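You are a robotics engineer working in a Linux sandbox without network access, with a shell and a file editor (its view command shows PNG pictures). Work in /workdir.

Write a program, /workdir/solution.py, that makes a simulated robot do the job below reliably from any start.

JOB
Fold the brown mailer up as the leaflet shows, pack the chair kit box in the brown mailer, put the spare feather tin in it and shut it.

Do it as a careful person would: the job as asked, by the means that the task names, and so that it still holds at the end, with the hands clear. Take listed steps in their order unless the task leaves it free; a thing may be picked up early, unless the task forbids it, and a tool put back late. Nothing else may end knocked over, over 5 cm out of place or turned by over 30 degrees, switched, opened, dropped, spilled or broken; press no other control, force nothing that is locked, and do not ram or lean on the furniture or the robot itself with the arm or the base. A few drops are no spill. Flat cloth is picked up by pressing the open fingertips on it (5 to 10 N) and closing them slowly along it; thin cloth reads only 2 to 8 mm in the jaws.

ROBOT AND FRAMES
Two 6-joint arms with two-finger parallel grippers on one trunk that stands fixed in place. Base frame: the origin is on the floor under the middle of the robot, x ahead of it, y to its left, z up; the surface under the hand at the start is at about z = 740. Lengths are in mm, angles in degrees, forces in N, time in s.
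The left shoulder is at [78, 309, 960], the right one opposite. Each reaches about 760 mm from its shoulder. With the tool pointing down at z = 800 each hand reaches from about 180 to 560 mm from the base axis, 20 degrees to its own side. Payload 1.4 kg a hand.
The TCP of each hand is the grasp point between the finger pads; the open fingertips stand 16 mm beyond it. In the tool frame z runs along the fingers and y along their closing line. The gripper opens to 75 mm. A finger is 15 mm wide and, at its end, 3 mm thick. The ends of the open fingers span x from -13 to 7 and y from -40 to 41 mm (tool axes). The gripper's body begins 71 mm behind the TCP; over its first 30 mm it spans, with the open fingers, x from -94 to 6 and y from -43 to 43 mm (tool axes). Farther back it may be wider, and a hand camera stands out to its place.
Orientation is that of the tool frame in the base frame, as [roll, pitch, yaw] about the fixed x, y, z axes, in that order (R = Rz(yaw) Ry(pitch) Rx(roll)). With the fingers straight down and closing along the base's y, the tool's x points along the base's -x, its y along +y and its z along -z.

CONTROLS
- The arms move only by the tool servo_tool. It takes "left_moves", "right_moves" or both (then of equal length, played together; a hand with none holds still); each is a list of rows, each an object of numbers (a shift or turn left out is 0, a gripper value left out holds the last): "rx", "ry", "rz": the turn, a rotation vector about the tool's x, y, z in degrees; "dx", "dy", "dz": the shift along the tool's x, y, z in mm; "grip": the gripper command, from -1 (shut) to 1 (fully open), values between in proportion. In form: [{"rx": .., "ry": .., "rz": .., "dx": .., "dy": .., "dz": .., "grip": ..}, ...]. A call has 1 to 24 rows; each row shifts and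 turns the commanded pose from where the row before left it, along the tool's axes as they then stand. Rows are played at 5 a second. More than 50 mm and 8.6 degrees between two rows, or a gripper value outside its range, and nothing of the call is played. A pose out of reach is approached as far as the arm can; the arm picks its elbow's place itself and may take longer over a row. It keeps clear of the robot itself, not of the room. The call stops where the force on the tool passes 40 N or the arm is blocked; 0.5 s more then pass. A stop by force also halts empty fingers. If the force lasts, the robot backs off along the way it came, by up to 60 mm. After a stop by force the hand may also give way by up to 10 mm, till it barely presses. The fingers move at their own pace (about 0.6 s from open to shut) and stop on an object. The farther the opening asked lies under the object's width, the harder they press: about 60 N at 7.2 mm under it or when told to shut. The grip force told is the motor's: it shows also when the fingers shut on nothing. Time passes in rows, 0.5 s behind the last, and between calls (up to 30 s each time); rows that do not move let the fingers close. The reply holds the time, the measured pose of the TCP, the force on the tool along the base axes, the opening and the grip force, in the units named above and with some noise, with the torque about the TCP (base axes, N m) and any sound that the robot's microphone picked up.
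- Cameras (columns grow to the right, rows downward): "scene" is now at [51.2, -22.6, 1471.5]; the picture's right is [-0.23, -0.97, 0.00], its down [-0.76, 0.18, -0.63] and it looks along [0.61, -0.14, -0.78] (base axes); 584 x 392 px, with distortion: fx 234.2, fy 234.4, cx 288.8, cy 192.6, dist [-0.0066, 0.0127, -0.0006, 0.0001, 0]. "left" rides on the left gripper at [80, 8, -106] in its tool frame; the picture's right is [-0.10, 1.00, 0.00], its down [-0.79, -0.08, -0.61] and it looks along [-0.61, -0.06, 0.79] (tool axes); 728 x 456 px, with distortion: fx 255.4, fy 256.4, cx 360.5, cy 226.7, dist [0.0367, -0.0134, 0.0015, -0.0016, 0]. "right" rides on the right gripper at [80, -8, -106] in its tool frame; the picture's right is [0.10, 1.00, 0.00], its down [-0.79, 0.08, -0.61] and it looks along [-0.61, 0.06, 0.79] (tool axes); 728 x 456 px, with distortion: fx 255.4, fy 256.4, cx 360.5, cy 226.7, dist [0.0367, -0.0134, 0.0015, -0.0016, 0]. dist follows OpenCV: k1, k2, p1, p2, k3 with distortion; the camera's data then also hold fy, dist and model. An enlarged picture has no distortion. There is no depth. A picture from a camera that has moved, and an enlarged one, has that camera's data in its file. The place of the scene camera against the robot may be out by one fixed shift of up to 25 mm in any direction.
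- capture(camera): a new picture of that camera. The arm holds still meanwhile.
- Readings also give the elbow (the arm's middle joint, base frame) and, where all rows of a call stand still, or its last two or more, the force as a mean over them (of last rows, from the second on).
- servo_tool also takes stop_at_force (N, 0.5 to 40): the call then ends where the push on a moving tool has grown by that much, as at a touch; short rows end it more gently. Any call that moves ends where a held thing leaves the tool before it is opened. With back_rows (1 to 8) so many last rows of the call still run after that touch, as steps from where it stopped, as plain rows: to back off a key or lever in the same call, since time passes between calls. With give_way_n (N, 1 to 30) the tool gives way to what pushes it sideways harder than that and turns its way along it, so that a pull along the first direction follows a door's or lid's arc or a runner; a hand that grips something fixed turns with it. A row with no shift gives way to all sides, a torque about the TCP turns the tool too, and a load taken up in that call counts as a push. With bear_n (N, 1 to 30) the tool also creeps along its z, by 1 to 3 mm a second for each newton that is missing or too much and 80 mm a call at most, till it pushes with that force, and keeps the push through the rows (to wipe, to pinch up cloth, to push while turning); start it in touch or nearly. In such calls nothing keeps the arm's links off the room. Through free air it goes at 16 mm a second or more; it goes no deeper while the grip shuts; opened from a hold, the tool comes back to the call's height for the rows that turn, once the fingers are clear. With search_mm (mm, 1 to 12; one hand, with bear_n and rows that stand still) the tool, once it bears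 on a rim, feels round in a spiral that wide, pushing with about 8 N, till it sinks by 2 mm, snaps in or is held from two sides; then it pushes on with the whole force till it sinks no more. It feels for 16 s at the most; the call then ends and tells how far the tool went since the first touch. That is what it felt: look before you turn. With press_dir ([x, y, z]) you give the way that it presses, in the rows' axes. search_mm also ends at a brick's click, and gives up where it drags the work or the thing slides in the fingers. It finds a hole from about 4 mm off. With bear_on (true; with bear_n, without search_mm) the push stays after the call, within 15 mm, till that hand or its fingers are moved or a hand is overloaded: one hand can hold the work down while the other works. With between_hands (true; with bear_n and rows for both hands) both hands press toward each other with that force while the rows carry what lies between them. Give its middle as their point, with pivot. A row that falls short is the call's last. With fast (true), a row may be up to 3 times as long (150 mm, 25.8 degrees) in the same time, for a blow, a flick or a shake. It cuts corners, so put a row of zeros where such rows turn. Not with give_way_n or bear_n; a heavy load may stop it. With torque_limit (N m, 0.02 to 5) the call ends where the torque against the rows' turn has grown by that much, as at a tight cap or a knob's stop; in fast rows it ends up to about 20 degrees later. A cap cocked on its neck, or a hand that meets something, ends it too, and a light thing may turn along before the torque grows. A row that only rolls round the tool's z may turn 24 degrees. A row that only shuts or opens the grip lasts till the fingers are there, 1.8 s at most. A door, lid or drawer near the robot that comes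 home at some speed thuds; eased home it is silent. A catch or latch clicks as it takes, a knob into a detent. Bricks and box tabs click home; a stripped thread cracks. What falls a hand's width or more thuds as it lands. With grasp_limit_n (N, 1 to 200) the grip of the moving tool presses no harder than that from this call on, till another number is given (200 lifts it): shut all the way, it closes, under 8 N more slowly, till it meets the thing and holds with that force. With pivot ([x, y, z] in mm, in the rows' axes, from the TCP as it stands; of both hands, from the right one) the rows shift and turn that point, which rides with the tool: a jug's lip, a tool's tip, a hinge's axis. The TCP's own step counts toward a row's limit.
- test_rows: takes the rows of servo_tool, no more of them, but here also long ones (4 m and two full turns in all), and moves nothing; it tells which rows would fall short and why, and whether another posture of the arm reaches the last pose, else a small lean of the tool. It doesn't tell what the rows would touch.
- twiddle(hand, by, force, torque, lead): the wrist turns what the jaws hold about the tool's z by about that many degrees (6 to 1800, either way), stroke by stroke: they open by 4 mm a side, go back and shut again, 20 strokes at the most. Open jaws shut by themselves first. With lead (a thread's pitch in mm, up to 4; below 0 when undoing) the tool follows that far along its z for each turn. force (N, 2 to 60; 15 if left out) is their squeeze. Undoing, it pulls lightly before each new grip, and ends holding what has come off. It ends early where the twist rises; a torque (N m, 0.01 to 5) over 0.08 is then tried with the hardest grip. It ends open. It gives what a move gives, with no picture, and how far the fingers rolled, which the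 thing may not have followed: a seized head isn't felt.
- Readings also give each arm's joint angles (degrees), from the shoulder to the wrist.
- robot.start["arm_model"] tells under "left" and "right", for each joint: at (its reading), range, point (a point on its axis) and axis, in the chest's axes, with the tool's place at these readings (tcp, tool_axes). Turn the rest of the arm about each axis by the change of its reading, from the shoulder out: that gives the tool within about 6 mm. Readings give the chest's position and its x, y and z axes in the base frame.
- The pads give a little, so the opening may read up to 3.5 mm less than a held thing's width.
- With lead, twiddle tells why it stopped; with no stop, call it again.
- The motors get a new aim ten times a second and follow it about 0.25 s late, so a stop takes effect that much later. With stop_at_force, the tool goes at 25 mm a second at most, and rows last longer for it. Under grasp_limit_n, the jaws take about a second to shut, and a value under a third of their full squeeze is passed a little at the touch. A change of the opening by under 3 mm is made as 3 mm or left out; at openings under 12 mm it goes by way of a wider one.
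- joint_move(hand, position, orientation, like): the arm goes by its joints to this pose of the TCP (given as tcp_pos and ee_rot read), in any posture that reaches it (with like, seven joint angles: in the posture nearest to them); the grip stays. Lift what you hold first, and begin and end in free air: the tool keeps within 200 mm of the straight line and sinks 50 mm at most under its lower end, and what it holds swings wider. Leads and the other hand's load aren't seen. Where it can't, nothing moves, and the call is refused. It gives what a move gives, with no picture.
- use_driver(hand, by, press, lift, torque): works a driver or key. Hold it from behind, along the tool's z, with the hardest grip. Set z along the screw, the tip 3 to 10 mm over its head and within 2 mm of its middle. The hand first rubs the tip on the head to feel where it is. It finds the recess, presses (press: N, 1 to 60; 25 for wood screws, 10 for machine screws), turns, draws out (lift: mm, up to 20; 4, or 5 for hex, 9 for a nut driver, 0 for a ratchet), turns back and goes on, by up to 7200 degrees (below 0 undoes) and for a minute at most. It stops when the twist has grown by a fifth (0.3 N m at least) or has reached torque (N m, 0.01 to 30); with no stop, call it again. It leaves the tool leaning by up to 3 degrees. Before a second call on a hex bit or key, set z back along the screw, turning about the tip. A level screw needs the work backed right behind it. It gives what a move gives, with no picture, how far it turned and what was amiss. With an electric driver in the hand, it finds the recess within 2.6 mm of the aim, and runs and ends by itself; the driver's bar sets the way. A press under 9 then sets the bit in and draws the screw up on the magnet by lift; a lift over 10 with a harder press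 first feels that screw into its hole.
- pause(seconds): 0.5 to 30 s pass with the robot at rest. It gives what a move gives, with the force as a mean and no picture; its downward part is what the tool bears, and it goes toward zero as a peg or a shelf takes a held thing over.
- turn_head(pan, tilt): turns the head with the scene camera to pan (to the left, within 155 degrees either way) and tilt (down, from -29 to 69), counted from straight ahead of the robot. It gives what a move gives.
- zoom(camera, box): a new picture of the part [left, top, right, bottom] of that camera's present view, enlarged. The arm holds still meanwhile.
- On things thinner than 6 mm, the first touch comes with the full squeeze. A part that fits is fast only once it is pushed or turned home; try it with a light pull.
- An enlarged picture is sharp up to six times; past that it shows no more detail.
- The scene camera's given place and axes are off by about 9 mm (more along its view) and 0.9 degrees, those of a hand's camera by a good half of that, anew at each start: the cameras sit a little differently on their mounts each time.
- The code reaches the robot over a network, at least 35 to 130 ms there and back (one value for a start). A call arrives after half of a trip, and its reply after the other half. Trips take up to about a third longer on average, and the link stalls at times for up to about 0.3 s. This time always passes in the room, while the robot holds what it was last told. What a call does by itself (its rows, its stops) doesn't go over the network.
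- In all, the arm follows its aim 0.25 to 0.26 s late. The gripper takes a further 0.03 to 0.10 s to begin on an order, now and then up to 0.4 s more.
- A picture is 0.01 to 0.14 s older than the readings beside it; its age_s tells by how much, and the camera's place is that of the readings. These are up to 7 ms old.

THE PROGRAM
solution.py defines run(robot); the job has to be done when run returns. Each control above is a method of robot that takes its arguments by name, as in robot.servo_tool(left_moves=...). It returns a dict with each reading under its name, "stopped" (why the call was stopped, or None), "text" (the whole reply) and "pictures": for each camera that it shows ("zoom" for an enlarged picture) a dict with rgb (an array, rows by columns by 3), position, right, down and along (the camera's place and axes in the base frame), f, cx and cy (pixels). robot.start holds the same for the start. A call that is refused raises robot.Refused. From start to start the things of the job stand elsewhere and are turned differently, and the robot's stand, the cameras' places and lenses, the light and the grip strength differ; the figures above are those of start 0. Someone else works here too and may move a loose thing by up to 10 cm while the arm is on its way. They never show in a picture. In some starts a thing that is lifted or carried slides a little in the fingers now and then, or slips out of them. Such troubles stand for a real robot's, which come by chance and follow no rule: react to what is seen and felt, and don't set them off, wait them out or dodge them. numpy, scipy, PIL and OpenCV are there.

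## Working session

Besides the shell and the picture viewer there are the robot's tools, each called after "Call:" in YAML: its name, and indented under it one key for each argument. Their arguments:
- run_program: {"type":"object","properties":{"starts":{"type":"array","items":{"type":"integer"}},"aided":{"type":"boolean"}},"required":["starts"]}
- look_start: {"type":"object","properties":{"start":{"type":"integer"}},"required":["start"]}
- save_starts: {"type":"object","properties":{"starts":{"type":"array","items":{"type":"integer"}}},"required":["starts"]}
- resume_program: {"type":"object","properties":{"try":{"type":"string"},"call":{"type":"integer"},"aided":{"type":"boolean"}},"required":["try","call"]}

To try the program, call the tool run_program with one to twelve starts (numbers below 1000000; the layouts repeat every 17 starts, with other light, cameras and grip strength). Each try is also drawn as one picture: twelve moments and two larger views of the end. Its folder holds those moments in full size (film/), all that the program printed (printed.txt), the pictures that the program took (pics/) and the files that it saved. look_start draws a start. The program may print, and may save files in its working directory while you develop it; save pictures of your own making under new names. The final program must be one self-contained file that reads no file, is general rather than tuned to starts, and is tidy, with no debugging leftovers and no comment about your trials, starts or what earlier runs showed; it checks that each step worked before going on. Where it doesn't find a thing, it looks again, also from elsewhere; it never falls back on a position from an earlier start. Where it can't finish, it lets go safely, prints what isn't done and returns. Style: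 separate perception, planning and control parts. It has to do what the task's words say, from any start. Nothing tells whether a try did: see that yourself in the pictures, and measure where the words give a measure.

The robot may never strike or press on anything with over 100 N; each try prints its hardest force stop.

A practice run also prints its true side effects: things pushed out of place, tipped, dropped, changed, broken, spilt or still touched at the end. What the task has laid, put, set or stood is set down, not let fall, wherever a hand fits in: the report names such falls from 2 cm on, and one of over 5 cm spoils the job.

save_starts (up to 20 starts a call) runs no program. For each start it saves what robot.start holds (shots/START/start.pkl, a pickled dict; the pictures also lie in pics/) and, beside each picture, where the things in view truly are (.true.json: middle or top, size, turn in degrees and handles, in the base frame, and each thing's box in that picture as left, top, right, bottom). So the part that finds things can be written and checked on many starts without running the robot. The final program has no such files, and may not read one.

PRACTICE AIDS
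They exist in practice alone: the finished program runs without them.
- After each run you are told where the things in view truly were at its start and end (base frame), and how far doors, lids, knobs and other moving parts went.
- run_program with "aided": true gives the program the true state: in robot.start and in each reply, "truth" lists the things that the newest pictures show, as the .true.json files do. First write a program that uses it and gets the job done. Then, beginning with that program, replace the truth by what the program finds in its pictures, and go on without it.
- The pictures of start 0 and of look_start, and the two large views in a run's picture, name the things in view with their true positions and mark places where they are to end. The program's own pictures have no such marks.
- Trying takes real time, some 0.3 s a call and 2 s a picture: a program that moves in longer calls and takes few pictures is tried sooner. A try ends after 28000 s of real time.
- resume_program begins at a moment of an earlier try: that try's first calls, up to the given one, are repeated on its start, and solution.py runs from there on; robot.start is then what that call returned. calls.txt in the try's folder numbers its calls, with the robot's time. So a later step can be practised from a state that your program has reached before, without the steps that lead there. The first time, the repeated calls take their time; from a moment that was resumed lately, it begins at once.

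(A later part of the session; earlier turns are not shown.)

```bash
cd /workdir; ls; ls work
```

```text
pics
runs
shots
solution.py
start0
work
base.py
cal.py
cal5.pkl
e1.py
fast.py
geom.py
kin.py
last.sh
lib.py
m1.png
m2.png
mk.sh
mont.py
rect_raw.png
t.py
vis.py
z.sh
```

```bash
cd /workdir/work; cat base.py; cat mk.sh z.sh
```

```text
import numpy as np, cv2, pickle
from scipy.spatial.transform import Rotation as Rot
np.set_printoptions(precision=1,suppress=True,linewidth=170)
def unit(v):
    v=np.asarray(v,float); return v/np.linalg.norm(v)
def rot(axis,deg): return Rot.from_rotvec(unit(axis)*np.radians(deg)).as_matrix()
def rpy(a): return Rot.from_euler('xyz',a,degrees=True).as_matrix()
def rvec(R): return np.degrees(Rot.from_matrix(R).as_rotvec())
def frame(z,x):
    z=unit(z); x=np.asarray(x,float); x=unit(x-z*(x@z)); return np.c_[x,np.cross(z,x),z]
X,Y,Z=np.eye(3)
DOWN=frame(-Z,-X)
SIDE={'left':1,'right':-1}
LIM=np.array([[-148,173],[-88,118],[2,175],[-88,88],[2,178],[-118,118]],float)
def fk(h,q,full=False):
    s=SIDE[h]
    R1=rot(Z,-s*q[0]); p2=np.array([60,300*s,960.])+R1@[20,0,0]
    R2=R1@rot(Y,q[1]); p3=p2+R2@[0,0,264]
    R3=R2@rot(Y,q[2]-90); p4=p3+R3@[245,0,60]
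    R4=R3@rot(Y,q[3]); p5=p4+R4@[74,0,0]
    R5=R4@rot(Z,s*(q[4]-90)); R6=R5@rot(X,-s*q[5]); R=R6@np.array([[0,0,1],[0,1,0],[-1,0,0.]])
    p=p5+R@[44,0,166.3]
    if full: return p,R,np.array([[60,300*s,960.],p2,p3,p4,p5,p5]),np.array([-s*Z,R1@Y,R1@Y,R1@Y,s*R4@Z,-s*R5@X])
    return p,R
def ik(h,p,R):
    s=SIDE[h]; W=p-R@[44,0,166.3]-[60,300*s,960.]
    a=np.degrees(np.arctan2(W[1],W[0])); R1=rot(Z,a); z=R1.T@R[:,2]
    yaw=np.degrees(np.arcsin(np.clip(z[1],-1,1))); th=np.degrees(np.arctan2(-z[2],z[0]))
    r=np.hypot(W[0],W[1])-20-74*np.cos(np.radians(th)); zz=W[2]+74*np.sin(np.radians(th))
    d=np.hypot(r,zz); L1=264; L2=np.hypot(245,60)
    if d>L1+L2-1: return None
    e=np.degrees(np.arccos((L1*L1+L2*L2-d*d)/(2*L1*L2))); b=np.degrees(np.arccos((L1*L1+d*d-L2*L2)/(2*L1*d)))
    q2=np.degrees(np.arctan2(r,zz))-b; q3=180-e+np.degrees(np.arctan2(60,245)); q4=th-q2-(q3-90)
    q4=(q4+180)%360-180
    R5=R1@rot(Y,th)@rot(Z,yaw); M=R5.T@R@np.array([[0,0,1],[0,1,0],[-1,0,0.]]).T
    q6=-s*np.degrees(np.arctan2(M[2,1],M[1,1]))
    return np.array([-s*a,q2,q3,q4,90+s*yaw,q6])
def margin(h,p,R):
    q=ik(h,p,R)
    return -99 if q is None else min((q-LIM[:,0]).min(),(LIM[:,1]-q).min())
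def joints(r,h): return np.array(r[h+'_joint angles'])[[0,1,3,4,5,6]]
def pose(r,h): return np.array(r[h+'_tcp_pos']),rpy(r[h+'_ee_rot'])
def interp(a,b,step=30,turn=7,n=None):
    v=rvec(a[1].T@b[1])
    n=n or max(1,int(np.ceil(max(np.linalg.norm(b[0]-a[0])/step,np.linalg.norm(v)/turn))))
    return [(a[0]+(b[0]-a[0])*k/n,a[1]@Rot.from_rotvec(np.radians(v)*k/n).as_matrix()) for k in range(1,n+1)]
def rows(a,path,grip=None):
    out=[]
    for b in path:
        d=a[1].T@(b[0]-a[0]); v=rvec(a[1].T@b[1])
        r=dict(zip(['dx','dy','dz','rx','ry','rz'],map(float,np.r_[d,v])))
        if grip is not None: r['grip']=grip
        out.append(r); a=b
    return out
def project(pic,P):
    Q=(np.atleast_2d(P)-pic['position'])@np.array([pic['right'],pic['down'],pic['along']]).T
    x,y=Q[:,0]/Q[:,2],Q[:,1]/Q[:,2]
    k1,k2,p1,p2,k3=pic.get('dist',[0]*5); r2=x*x+y*y; s=1+k1*r2+k2*r2*r2+k3*r2**3
    return np.c_[pic['cx']+pic['f']*(x*s+2*p1*x*y+p2*(r2+2*x*x)),pic['cy']+pic.get('fy',pic['f'])*(y*s+p1*(r2+2*y*y)+2*p2*x*y)]
def euler(R): return Rot.from_matrix(R).as_euler('xyz',degrees=True).tolist()
STD={h+'_'+k for h in SIDE for k in ['tcp_pos','ee_rot','force','ft_torque','width','gripper_force','joint angles','elbow','mean force']}|{'time_s','chest position','chest axes','head pan, tilt'}
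class Bot:
    def __init__(s,robot):
        s.robot=robot; s.r=robot.start
        if 'left_tcp_pos' not in s.r: s.r=robot.pause(seconds=.5)
        s.cmd={h:pose(s.r,h) for h in SIDE}; s.log=[]; s.trace=[]
    def play(s,paths,grip={},**kw):
        n=max(len(p) for p in paths.values())
        for i in range(0,n,24):
            args={}
            for h,p in paths.items():
                p=(list(p)+[p[-1]]*n)[:n][i:i+24]
                args[h+'_moves']=rows(s.cmd[h],p,grip.get(h)); s.cmd[h]=p[-1]
            s.r=s.robot.servo_tool(**args,**kw)
            s.trace.append((dict(s.cmd),{k:v for k,v in s.r.items() if k not in('pictures','truth')}))
            for l in s.r['text'].split('\n'):
                if l.split(':')[0] not in STD and 'stops so far' not in l and 'allow a turn' not in l and not l.startswith('truth'): print('  >>',l[:200])
            if 'out of reach' in s.r['text']: s.save(); raise SystemExit('short')
            if s.r['stopped']:
                for h in paths: s.cmd[h]=pose(s.r,h)
                s.save(); raise SystemExit('STOP')
        return s.r
    def go(s,h,p,R=None,grip=None,step=30,turn=7,**kw):
        R=s.cmd[h][1] if R is None else R
        return s.play({h:interp(s.cmd[h],(np.array(p,float),R),step,turn)},{h:grip},**kw)
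    def gojoint(s,h,p,R,grip=None):
        q0=ik(h,*s.cmd[h]);q1=ik(h,np.array(p,float),R)
        n=1
        while True:
            path=[fk(h,q0+(q1-q0)*k/n) for k in range(n+1)]
            if all(np.linalg.norm(a[0]-b[0])<40 and np.linalg.norm(rvec(a[1].T@b[1]))<8 for a,b in zip(path,path[1:])): break
            n+=1
        return s.play({h:path[1:]},{h:grip})
    def shot(s,cam,box=None,tag=''):
        r=s.robot.capture(camera=cam) if box is None else s.robot.zoom(camera=cam,box=[float(b) for b in box])
        pic=list(r['pictures'].values())[0]
        s.log.append(dict(cam=cam,tag=tag,pic=pic,r={k:v for k,v in s.r.items() if k!='pictures'},truth=r.get('truth')))
        s.truth=r.get('truth')
        return pic
    def save(s): pickle.dump(s.log,open('log.pkl','wb')); pickle.dump(s.trace,open('trace.pkl','wb'))
cd /workdir; cat work/base.py work/cal.py > work/lib.py; (cat work/lib.py; tail -n +2 work/fast.py; cat work/e1.py) > solution.py; python3 -c "import ast;ast.parse(open('solution.py').read())"
cd /workdir; d=$(ls -d runs/*/ | tail -1); python3 work/mont.py work/m1.png ${1:-4} ${2:-0.7} $d/pics/*${3:-zoom}.png; tail -1 $d/calls.txt
```

```bash
cd /workdir/work; cat cal.py
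```

```text
def grav(h,q):
    p,R,P,A=fk(h,q,True)
    ms=[(1.47,(P[1]+P[2])/2,1),(.98,(P[2]+P[3])/2,2),(.47,(P[3]+P[4])/2,3),(.4,P[4],4),(.7,p+R@[-40,0,-85],5)]
    return np.array([sum(m*9.81*np.cross(c-P[j],-Z)@A[j]/1000 for m,c,k in ms if k>=j) for j in range(6)])
CAL={'left':np.array([[-0.44,0.08,0.13,0.88,0.24,1.28],[0,0.06,0.05,0.44,0.53,0.04],[0,0.03,0.05,0.03,0.05,0.38],[1.35,2.44,-5.2,-0.35,-0.46,-0.54],[4.65,-2.18,3.49,0.12,-1.31,-0.72]]),
'right':np.array([[-1.24,-0.24,0,3.34,-0.76,0.29],[0,0.05,0.08,0.32,0.04,-0.01],[0,-0.09,0,0.07,0.12,-0.07],[0.46,-1.21,2.81,-0.07,-0.07,0.14],[13.21,2.22,-1.46,-0.3,-0.68,1.16]])}
def true_of(h,T):
    x=CAL[h];q=ik(h,*T)
    if q is None: raise RuntimeError('reach %s %s'%(h,T[0]))
    g=grav(h,q);p,R=fk(h,q+x[0]+x[1]*g+x[2]*np.tanh(g/.05))
    Rb=Rot.from_rotvec(np.radians(x[4,3:])).as_matrix();c=np.array([333,-86,743.])
    return Rb@(p-c)+c+x[4,:3],Rb@R
def cmd_of(h,T):
    C=T
    for i in range(3):
        A=true_of(h,C);C=(C[0]+T[0]-A[0],T[1]@A[1].T@C[1])
    return C
KJ=np.array([85,70,75,18,19,20.])
TIP=np.array([.5,0,16])
class Bot2(Bot):
    def __init__(s,robot,M):
        super().__init__(robot); s.M=M; s.pt={h:TIP for h in SIDE}
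    def restore(s,name):
        import glob
        tr=pickle.load(open(glob.glob('/workdir/runs/%s*/trace.pkl'%name)[0],'rb'))
        s.cmd=dict([c for c,r in tr if r['time_s']<=s.robot.start.get('time_s',s.r['time_s'])+.01][-1])
    def tip(s,h,cmd=False):
        p,R=true_of(h,s.cmd[h] if cmd else pose(s.r,h)); return s.M[1].T@(p+R@s.pt[h]-s.M[0]),s.M[1].T@R
    def tocmd(s,h,T):
        R=s.M[1]@T[1]; return cmd_of(h,(s.M[0]+s.M[1]@T[0]-R@s.pt[h],R))
    def path(s,h,pts,step=30,turn=7):
        a=s.tip(h,True);out=[]
        for b in pts:
            b=(np.array(b[0],float),b[1]) if len(b)==2 else (np.array(b,float),a[1])
            out+=interp(a,b,step,turn);a=b
        out=[s.tocmd(h,T) for T in out]
        m=min(margin(h,*T) for T in out)
        if m<0: print('LIMIT',h,m)
        return out
    def loaded(s,h,T,F):
        C=s.tocmd(h,T);q=ik(h,*C);p,R,P,A=fk(h,q,True);t=p+R@s.pt[h];F=s.M[1]@F
        tau=np.array([A[j]@np.cross(t-P[j],F)/1000 for j in range(6)])
        return fk(h,q+np.degrees(tau/KJ))
    def fpath(s,h,pts,R,step=3):
        out=[];a=s.cmd[h]
        for p,F in pts:
            b=s.loaded(h,(np.array(p,float),R),np.array(F,float));out+=interp(a,b,step,4);a=b
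        return out
    def fmv(s,h,pts,R,step=3,grip=None,**kw): return s.play({h:s.fpath(h,pts,R,step)},{h:grip},**kw)
    def mv(s,h,pts,step=30,grip=None,turn=7,**kw):
        return s.play({h:s.path(h,pts,step,turn)},{h:grip},**kw)
    def mv2(s,L,R,step=30,grip={},**kw):
        return s.play({'left':s.path('left',L,step),'right':s.path('right',R,step)},grip,**kw)
    def jm(s,h,p,R,grip=None): return s.gojoint(h,*s.tocmd(h,(np.array(p,float),R)),grip=grip)
    def rep(s,h,tag=''):
        print(tag,h[0],'tip',s.tip(h)[0],'cmd',s.tip(h,True)[0],'F',s.M[1].T@s.r[h+'_force'],'w',s.r[h+'_width'],[l for l in s.r['text'].split('\n') if 'sound' in l or 'hear' in l])
    def look(s,tag='',w=66,c=(20,0,30)):
        if not hasattr(s,'sc'): s.sc=s.shot('scene')
        c=project(s.sc,s.M[0]+s.M[1]@c)[0]
        s.shot('scene',[c[0]-1.5*w,c[1]-w,c[0]+1.5*w,c[1]+w],tag); s.ang(tag)
    def ang(s,tag=''):
        if s.truth:
            o=[]
            for t in s.truth:
                n=t['name'].replace('brown mailer','').split()
                if 'now' in t:
                    if abs(t['now'])>.4:o.append(''.join(w[0] for w in n)+('g' if n[-1]=='wing' else '')+'=%.0f'%t['now'])
                elif not n: o.append('M%s %s t%s'%(t['centre'],t['yaw'],t['tilt']))
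            print(tag,' '.join(o))
def tool(az,tilt,roll=0):
    """fingers point down, leaning by tilt so that they point towards azimuth az; roll 0: camera under/behind"""
    return rot(Z,az)@rot(Y,-tilt)@DOWN@rot(Z,roll)
M5=(np.array([333,-86,740.]),rot(Z,-14.2))
def truthM(B,tag='M',cam='left'):
    B.shot(cam);t=[t for t in B.truth if t['name']=='brown mailer'][0]
    B.M=(np.array(t['centre'][:2]+[740.]),rot(Z,t['yaw']+90));B.ang(tag)
def edge_catch(B,h,p,d,R,N=6,gap=5,grip=-1):
    p=np.array(p,float);d=unit(d)
    B.mv(h,[(p-gap*d+12*Z,R)],grip=grip);B.mv(h,[p-gap*d-4*Z],step=4)
    zt=B.tip(h)[0][2];o=[]
    def st():
        t=B.tip(h)[0];o.append('%.1f/%.1f'%((t-p)@d,t[2]-zt));return t
    st()
    B.mv(h,[p+(zt-2.5)*Z,p+14*d+(zt-2)*Z],step=4);t=st();t[2]=zt
    B.fmv(h,[(t,N*d-3*Z)],R,step=4);t=st()
    print('zt %.1f'%zt,*o);return t
def sync(B,h):
    B.cmd[h]=pose(B.r,h)
def wait(B,h,n=2,grip=None,**kw): return B.play({h:[B.cmd[h]]*n},{h:grip},**kw)
def fposes(B,h,pts,step=8,turn=5):
    out=[];a=B.cmd[h]
    for p,R,F in pts:
        b=B.loaded(h,(np.array(p,float),R),np.array(F,float));out+=interp(a,b,step,turn);a=b
    return out
def stiff(B,h,p,R):
    C=B.tocmd(h,(np.array(p,float),R));q=ik(h,*C);p,R,P,A=fk(h,q,True);t=p+R@B.pt[h]
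    J=B.M[1].T@np.array([np.cross(A[j],t-P[j]) for j in range(6)]).T
    return np.linalg.inv(J@np.diag(1/KJ/1000)@J.T)
def depth(B,h,p,R,W): return min(32,W/stiff(B,h,p,R)[2,2])
def pinch_roll(B,h,E,d,R0,angles,w,W=20,F=10,clear=4,opening=75,dip=1.5,look=True,under=12):
    E=np.array(E,float);d=unit(d);ax=np.cross(Z,d);sg=np.sign(R0[:,1]@d)
    B.pt[h]=np.array([.5,sg*(opening/2+1),16])
    A=E+d*(opening+1-clear)+3*Z;R=rot(ax,-dip)@R0
    B.jm(h,A+30*Z,R,grip=opening/37.5-1);B.mv(h,[A+8*Z])
    B.mv(h,[A-depth(B,h,A,R,W)*Z],step=6)
    wait(B,h,5,(w-under)/37.5-1,grasp_limit_n=F);w=B.r[h+'_width']
    B.pt[h]=np.array([.5,sg*(w/2+1),16]);A=A-d*(opening-w)/2;B.rep(h,'shut')
    for a in angles:
        R=rot(ax,a)@R0
        B.mv(h,[(A-depth(B,h,A,R,W)*Z,R)],step=8,turn=4)
        if look: B.shot(h);B.ang('%d w%.1f g%.1f %s R%.1f'%(a,B.r[h+'_width'],B.r[h+'_gripper_force'],B.tip(h)[0],rvec(B.tip(h)[1]@R0.T)@ax))
        if B.r['stopped']: break
    wait(B,h,2,1);B.mv(h,[A+10*Z,(A+90*Z,R0)]);B.shot(h);B.ang('rel')
    return A
def hold(B,h,p,R,W=18,grip=-1):
    B.pt[h]=TIP;p=np.array(p,float)
    B.jm(h,p+50*Z,R,grip=grip);B.mv(h,[p+8*Z]);B.mv(h,[p-depth(B,h,p,R,W)*Z],step=7,grasp_limit_n=200)
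def unhold(B,h,up=60):
    t,R=B.tip(h);B.mv(h,[t+5*Z],step=10);B.mv(h,[t+up*Z])
def sweep(B,h,c,out,R,angles,r=65,lap=14,F=5,tag=''):
    """c: point on hinge, out: direction of the flat flap; the tip carries the flap round"""
    c=np.array(c,float);out=unit(out);pts=[]
    for a in angles:
        e=out*np.cos(np.radians(a))+Z*np.sin(np.radians(a));n=-out*np.sin(np.radians(a))+Z*np.cos(np.radians(a))
        p=c+r*e-lap*Z-1.5*n if a<=95 else c+(r-lap)*e-2*n
        f=n if a>72 else unit(-out+.33*Z)
        pts.append((p,R,F*f))
    B.play({h:fposes(B,h,pts,10)})
def crack(B,h,E,d,R0,passes,L=65,W=26,F=10,clear=4,dip=1.5,ff=0,turn=3):
    E=np.array(E,float);d=unit(d);ax=np.cross(Z,d);sg=np.sign(R0[:,1]@d);opening=min(75,L+clear+1);g=opening/37.5-1
    def pivot(w): B.pt[h]=np.array([.5,sg*(w/2+1),16]);return E+d*(w+1-(clear if w==opening else 0))+3*Z
    def press(A,R):
        K=stiff(B,h,A,R);o=-depth(B,h,A,R,W)*Z
        if ff:
            f=K@o;f-=d*(f@d-np.clip(f@d,-ff,ff));o=np.linalg.solve(K,f);o*=min(1,36/np.linalg.norm(o))
        return (A+o,R)
    A=pivot(opening);R=rot(ax,-dip)@R0
    B.jm(h,A+30*Z,R,grip=g);B.mv(h,[A+8*Z])
    for a in passes:
        A=pivot(opening);B.mv(h,[press(A,R)],step=7)
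        wait(B,h,4,(L-4.5)/37.5-1,grasp_limit_n=28);w0=B.r[h+'_width']
        wait(B,h,2,-1,grasp_limit_n=F);w=B.r[h+'_width'];A=pivot(w)
        B.mv(h,[press(A,rot(ax,b)@R0) for b in np.linspace(0,a,int(a/8)+1)[1:]],step=8,turn=turn)
        B.shot(h);B.ang('%d w%.1f>%.1f>%.1f g%.1f'%(a,w0,w,B.r[h+'_width'],B.r[h+'_gripper_force']))
        wait(B,h,2,g);B.mv(h,[(pivot(opening)+5*Z,R)],step=12)
    B.mv(h,[(A+70*Z,R0)],grasp_limit_n=200);B.shot(h);B.ang('rel')
def bear(B,h,p,R,W=20,F=(0,0,0),grip=-1,n=15):
    B.pt[h]=TIP;p=np.array(p,float)
    B.jm(h,p+50*Z,R,grip=grip);B.mv(h,[p+8*Z]);B.mv(h,[p-6*Z],step=7,grasp_limit_n=200)
    d=unit(np.linalg.solve(stiff(B,h,p,R),np.array(F,float)-W*Z))
    wait(B,h,n,bear_n=W,bear_on=True,press_dir=(R.T@d).tolist());print('d',d*10)
def hold(B,h,p,R,W=18,F=(0,0,0),grip=-1):
    B.pt[h]=TIP;p=np.array(p,float)
    B.jm(h,p+50*Z,R,grip=grip);B.mv(h,[p+8*Z])
    o=np.linalg.solve(stiff(B,h,p,R),np.array(F,float)-W*Z)*[.85,.85,1];o*=min(1,80/np.linalg.norm(o))
    B.mv(h,[p-4*Z,p+o],step=9,grasp_limit_n=200);B.held=p
def unhold(B,h,up=60):
    t=B.tip(h)[0];B.mv(h,[t-3*Z,t+5*Z],step=12);B.mv(h,[t+up*Z])
def sind(a): return np.sin(np.radians(a))
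def cosd(a): return np.cos(np.radians(a))
def gval(w): return float(np.clip(w/37.5-1,-1,1))
def playg(B,h,path,grips,**kw):
    pre=interp(B.cmd[h],path[0])[:-1];path=pre+list(path);grips=[grips[0]]*len(pre)+list(grips)
    for i in range(0,len(path),24):
        R=rows(B.cmd[h],path[i:i+24]);B.cmd[h]=path[i:i+24][-1]
        for r,g in zip(R,grips[i:]): r['grip']=g
        B.r=B.robot.servo_tool(**{h+'_moves':R},**kw);B.trace.append((dict(B.cmd),{k:v for k,v in B.r.items() if k not in('pictures','truth')}))
        for l in B.r['text'].split('\n'):
            if l.split(':')[0] not in STD and 'allow a turn' not in l and not l.startswith('truth'): print('  >>',l[:200])
        if B.r['stopped'] or 'out of reach' in B.r['text']: B.save();raise SystemExit('STOP')
def fold_over(B,h,C,d,R0,a,w0,keys,L=65,W=20,F=10,look=True,under=12):
    """C on crease, d inward; keys: (lean, wall angle)"""
    C=np.array(C,float);d=unit(d);ax=np.cross(Z,d);sg=np.sign(R0[:,1]@d);A=C+a*d+3*Z
    def width(lam,phi):
        return a*cosd(lam)+L*cosd(phi-lam)+1.5 if phi-lam<=90 else a*sind(phi)/sind(phi-lam)
    def at(lam,w,f,up=0):
        B.pt[h]=np.array([.5,sg*(w/2+1),16]);return B.loaded(h,(A+up*Z,rot(ax,lam)@R0),-f*Z)
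    B.play({h:interp(B.cmd[h],at(0,w0,0,80))},{h:gval(w0)})
    B.play({h:interp(B.cmd[h],at(0,w0,0,6))+[at(0,w0,0,0),at(0,w0,0,-5),at(0,w0,1,-6)]+interp(at(0,w0,1,-6),at(0,w0,W),8)});B.rep(h,'press')
    lam,w=0,w0
    for group in keys:
        path=[];gr=[]
        for l2,phi in group:
            w2=width(l2,phi);n=max(2,int(np.ceil(max(abs(l2-lam)/4.5,abs(w2-w)/4))))
            for k in range(1,n+1):
                wk=w+(w2-w)*k/n;path.append(at(lam+(l2-lam)*k/n,wk,W));gr.append(gval(wk-under))
            lam,w=l2,w2
        playg(B,h,path,gr,grasp_limit_n=F)
        if look: B.shot(h);B.ang('%s w%.1f/%.1f g%.1f %s'%(group[-1],w,B.r[h+'_width'],B.r[h+'_gripper_force'],B.tip(h)[0]))
    n=5;path=[at(lam,w+(75-w)*k/n,W*(1-k/n*.7)) for k in range(1,n+1)];gr=[gval(w+(75-w)*k/n) for k in range(1,n+1)]
    path+=[at(lam,75,0,3),at(lam,75,0,25),at(lam,75,0,55)];path+=interp(path[-1],at(0,75,0,80))
    playg(B,h,path,gr+[1]*40);B.shot(h);B.ang('rel')
    return [t['now'] for t in B.truth if t['name']=='brown mailer front wall'][0]
def updM(B):
    t=[t for t in B.truth if t['name']=='brown mailer'][0]
    B.M=(np.array(t['centre'][:2]+[740.]),rot(Z,t['yaw']+90))

def ang(B,n): return [t['now'] for t in B.truth if t['name']=='brown mailer '+n][0]
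def lidpt(a,r,v,off=6):
    return np.array([51.5,v,1.5])+r*np.array([cosd(a),0,sind(a)])-off*np.array([-sind(a),0,cosd(a)])
def lidn(a): return np.array([-sind(a),0,cosd(a)])
def rod(a,r,v,s,az,tl,F,off=0):
    R=tool(az,tl,90);n=lidn(a);t=(2.5+s*.25)*abs(R[:,1]@n)+6*abs(R[:,0]@n)
    return lidpt(a,r,v,1.5+t+off)+s*R[:,2],R,F*n
ROD=[(14,190,-87,45,64,68,1),(30,190,-87,45,66,74,1.4),(50,190,-87,45,68,76,1.4),(65,190,-87,45,68,74,1.4),(80,188,-87,45,70,70,1.4),(95,185,-87,45,72,64,1.4),(108,180,-85,35,80,56,1.5),(120,165,-65,5,88,50,1.7),(132,135,-58,0,88,46,2),(144,110,-55,0,88,42,2.5),(156,90,-55,0,88,38,3)]
def earpt(end,side,wall,th,r,s,off=5):
    """end: -1 front, 1 back; side: 1 left"""
    e=np.array([end*cosd(wall),0,sind(wall)]);n=np.array([-end*sind(wall),0,cosd(wall)]);o=side*Y
    d=o*cosd(th)+n*sind(th);m=n*cosd(th)-o*sind(th)
    return np.array([51.5*end,100*side,1.5])+s*e+r*d-off*m,m
BEAR=[(-22,36,28,88,55),(10,36,28,88,55),(35,36,26,85,55),(60,36,24,78,55),(85,36,22,68,52),(110,36,20,58,50),(135,36,20,52,48),(158,36,20,48,46)]
FEAR=[(-30,36,28,75,50),(0,36,28,75,50),(30,36,26,75,50),(60,36,24,80,50),(85,36,22,85,50),(110,36,20,92,48),(135,36,20,98,46),(160,36,20,102,44)]
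def earpath(end,side,wall,T,F=2):
    o=[]
    for th,r,s,az,tl in T:
        p,m=earpt(end,side,wall,th,r,s);o.append((p,tool(-side*az,tl,-side*90),F*m*(th>0)))
    return o
FEAR=[(-22,28,70,41,180),(10,28,66,42,178),(40,26,68,41,178),(70,24,74,40,180),(100,22,82,39,185),(125,20,85,38,185),(152,20,87,37,185)]
BEAR=[(-22,28,92,52,100),(10,28,92,52,100),(40,26,90,52,100),(70,24,84,52,100),(100,22,73,56,95),(125,20,62,60,88),(152,20,57,62,85)]
def earpath(n,A,T,F=2):
    o=[];end=1 if n[1]=='b' else -1;side=1 if n[0]=='l' else -1
    for th,s,az,tl,ro in T:
        R=tool(-side*az,tl,-side*ro);p,m=pushpt(dict(A,**{n:th}),n,(end*(51.5+s),side*136),R);o.append((p,R,F*m*(th>0)))
    return o
def siderot(s,lam,tl): return rot(X,-s*lam)@tool(0,tl)
def raise_side(B,h,s,u=-5,tl=20):
    B.pt[h]=TIP;R=siderot(s,58,tl);ui=-26
    travel(B,h,[ui,s*256,22],R);B.mv(h,[[ui,s*252,7.0]],step=8);B.rep(h,'down')
    B.mv(h,[[ui,s*224,7.5]],step=8);B.rep(h,'in');B.look('in')
    pts=[]
    for phi,r,lam,uu in((10,120,60,ui),(25,118,64,ui),(45,110,70,-15),(60,95,70,u),(75,75,70,u),(88,64,70,u)):
        n=np.array([0,-s*sind(phi),cosd(phi)]);pts.append((np.array([uu,s*(103.3+r*cosd(phi)),1.5+r*sind(phi)])-4*n,siderot(s,lam,tl),n*135/r))
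    for g in(pts[:3],pts[3:]):B.play({h:fposes(B,h,g,12)});B.rep(h);B.look('raise')
def roll_side(B,h,s,groups,u=-5,tl=20,F=15):
    n='l' if s>0 else 'r';last=getattr(B,'lastw',0)
    for keys in groups:
        path=[];gr=[];a=B.cmd[h]
        for beta,lam,ao,ai,ow,under in keys:
            Fr=frames({n+'ow':ow,n+'wt':min(beta,90),n+'iw':max(0,beta-90)})
            po=on(Fr,n+'ow',(u,s*(168.4-ao),0));pi=on(Fr,n+'iw',(u,s*(175.2+ai),0));d=pi-po
            R=siderot(s,lam,tl);w=abs(d@R[:,1]);tip=po+R[:,1]*(d@R[:,1])/2
            b=B.tocmd(h,(tip,R));k=max(2,len(interp(a,b,8,5)),int(abs(w-under-last)/5));path+=interp(a,b,n=k);gr+=[gval(last+(w-under-last)*(i+1)/k) for i in range(k)];a=b;last=w-under
        playg(B,h,path,gr,grasp_limit_n=F);B.rep(h,'w%.0f'%w);B.look(str(beta));B.lastw=last
def sidekey(s,ow,beta,a,lam,w,F,u,tl=17):
    n='l' if s>0 else 'r';wt=min(90,max(0,(beta-15)*.62));Fr=frames({n+'ow':ow,n+'wt':wt,n+'iw':beta-wt});R=siderot(s,lam,tl)
    m=Fr[n+'iw'][1][:,2];pi=on(Fr,n+'iw',(u,s*(175.2+a),0));inw=-s*R[:,1]
    if w is None: k=Fr[n+'ow'][1][:,2];w=(pi-on(Fr,n+'ow',(u,s*120,0)))@k/(inw@k)
    return pi-inw*w/2-m*2.5*max(0,inw@m),R,w,F*m
SIDEK=[[(2,18,49,58,0,1.5,-22,12),(15,27,49,62,0,1.5,-16,10),(35,33,49,64,0,1.5,-10,10),(58,38,49,60,0,1.5,-5,12)],
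 [(76,42,49,48,30,2,-5,15),(85,55,49,38,66,2,-5,17)],[(86,75,49,33,70,2,-5),(86,95,48,28,None,2,-5)],[(86,120,46,20,None,1,-5),(87,145,44,12,None,0,-5)],[(88,165,43,5,None,0,-5),(90,180,42,0,None,0,-5)]]
def roll_side(B,h,s,groups,F=15):
    last=0;B.pt[h]=TIP
    for keys in groups:
        path=[];gr=[];a=B.cmd[h]
        for k in keys:
            tip,R,w,f=sidekey(s,*k);w-=0 if k[4] is not None else (k[1]-95)/85*14-2
            b=B.loaded(h,(tip,R),f);n=max(2,len(interp(a,b,9,5)),int(abs(w-last)/4));path+=interp(a,b,n=n);gr+=[gval(last+(w-last)*(i+1)/n) for i in range(n)];a=b;last=w
        playg(B,h,path,gr,grasp_limit_n=F);B.rep(h,'w%.0f'%w);B.look(str(k[:2]));B.save()
def clamp_front(B,h,v,R,u0=-59,z=32):
    B.pt[h]=TIP;travel(B,h,[u0,v,85],R,50);B.mv(h,[[u0,v,z],[-54,v,z]],step=14);wait(B,h,5,-1,grasp_limit_n=40);B.rep(h,'clamp')
def sidekey(s,ow,beta,a,lam,w,F,u,tl=17):
    n='l' if s>0 else 'r';wt=min(90,max(beta/2,beta-8));Fr=frames({n+'ow':ow,n+'wt':wt,n+'iw':beta-wt});R=siderot(s,lam,tl)
    m=Fr[n+'iw'][1][:,2];pi=on(Fr,n+'iw',(u,s*(175.2+a),0));inw=-s*R[:,1]
    if w is None: k=Fr[n+'ow'][1][:,2];w=(pi-on(Fr,n+'ow',(u,s*120,0)))@k/(inw@k)
    return pi-inw*w/2-m*2.5*max(0,inw@m),R,w,F*m
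SIDEK=[[(6,4,46,58,0,1.5,-8,12),(22,8,46,62,0,1.5,-8,10),(45,10,46,66,0,1.5,-8,10),(66,12,46,66,0,1.5,-5,12)],
 [(82,20,46,58,20,2,-5,15),(86,40,46,44,56,2,-5)],[(86,65,46,35,70,2,-5),(86,95,45,28,None,2,-5)],[(86,120,44,20,None,1,-5),(87,145,43,12,None,0,-5)],[(88,165,42,5,None,0,-5),(90,180,42,0,None,0,-5)]]
SIDEK=[[(6,4,46,58,0,1.5,-8,12),(22,8,46,62,0,1.5,-8,10),(45,10,42,66,0,1.5,-8,10),(66,10,32,66,0,1.5,-5,12)],
 [(88,12,22,64,10,3,-5,15),(90,40,20,54,30,4,-5)],[(90,70,19,44,44,4,-5),(90,100,19,34,46,4,-5)],[(89,122,26,22,None,2,-5),(89,145,36,10,None,0,-5)],[(89,165,42,0,None,0,-5),(90,180,44,-4,None,0,-5)]]
```

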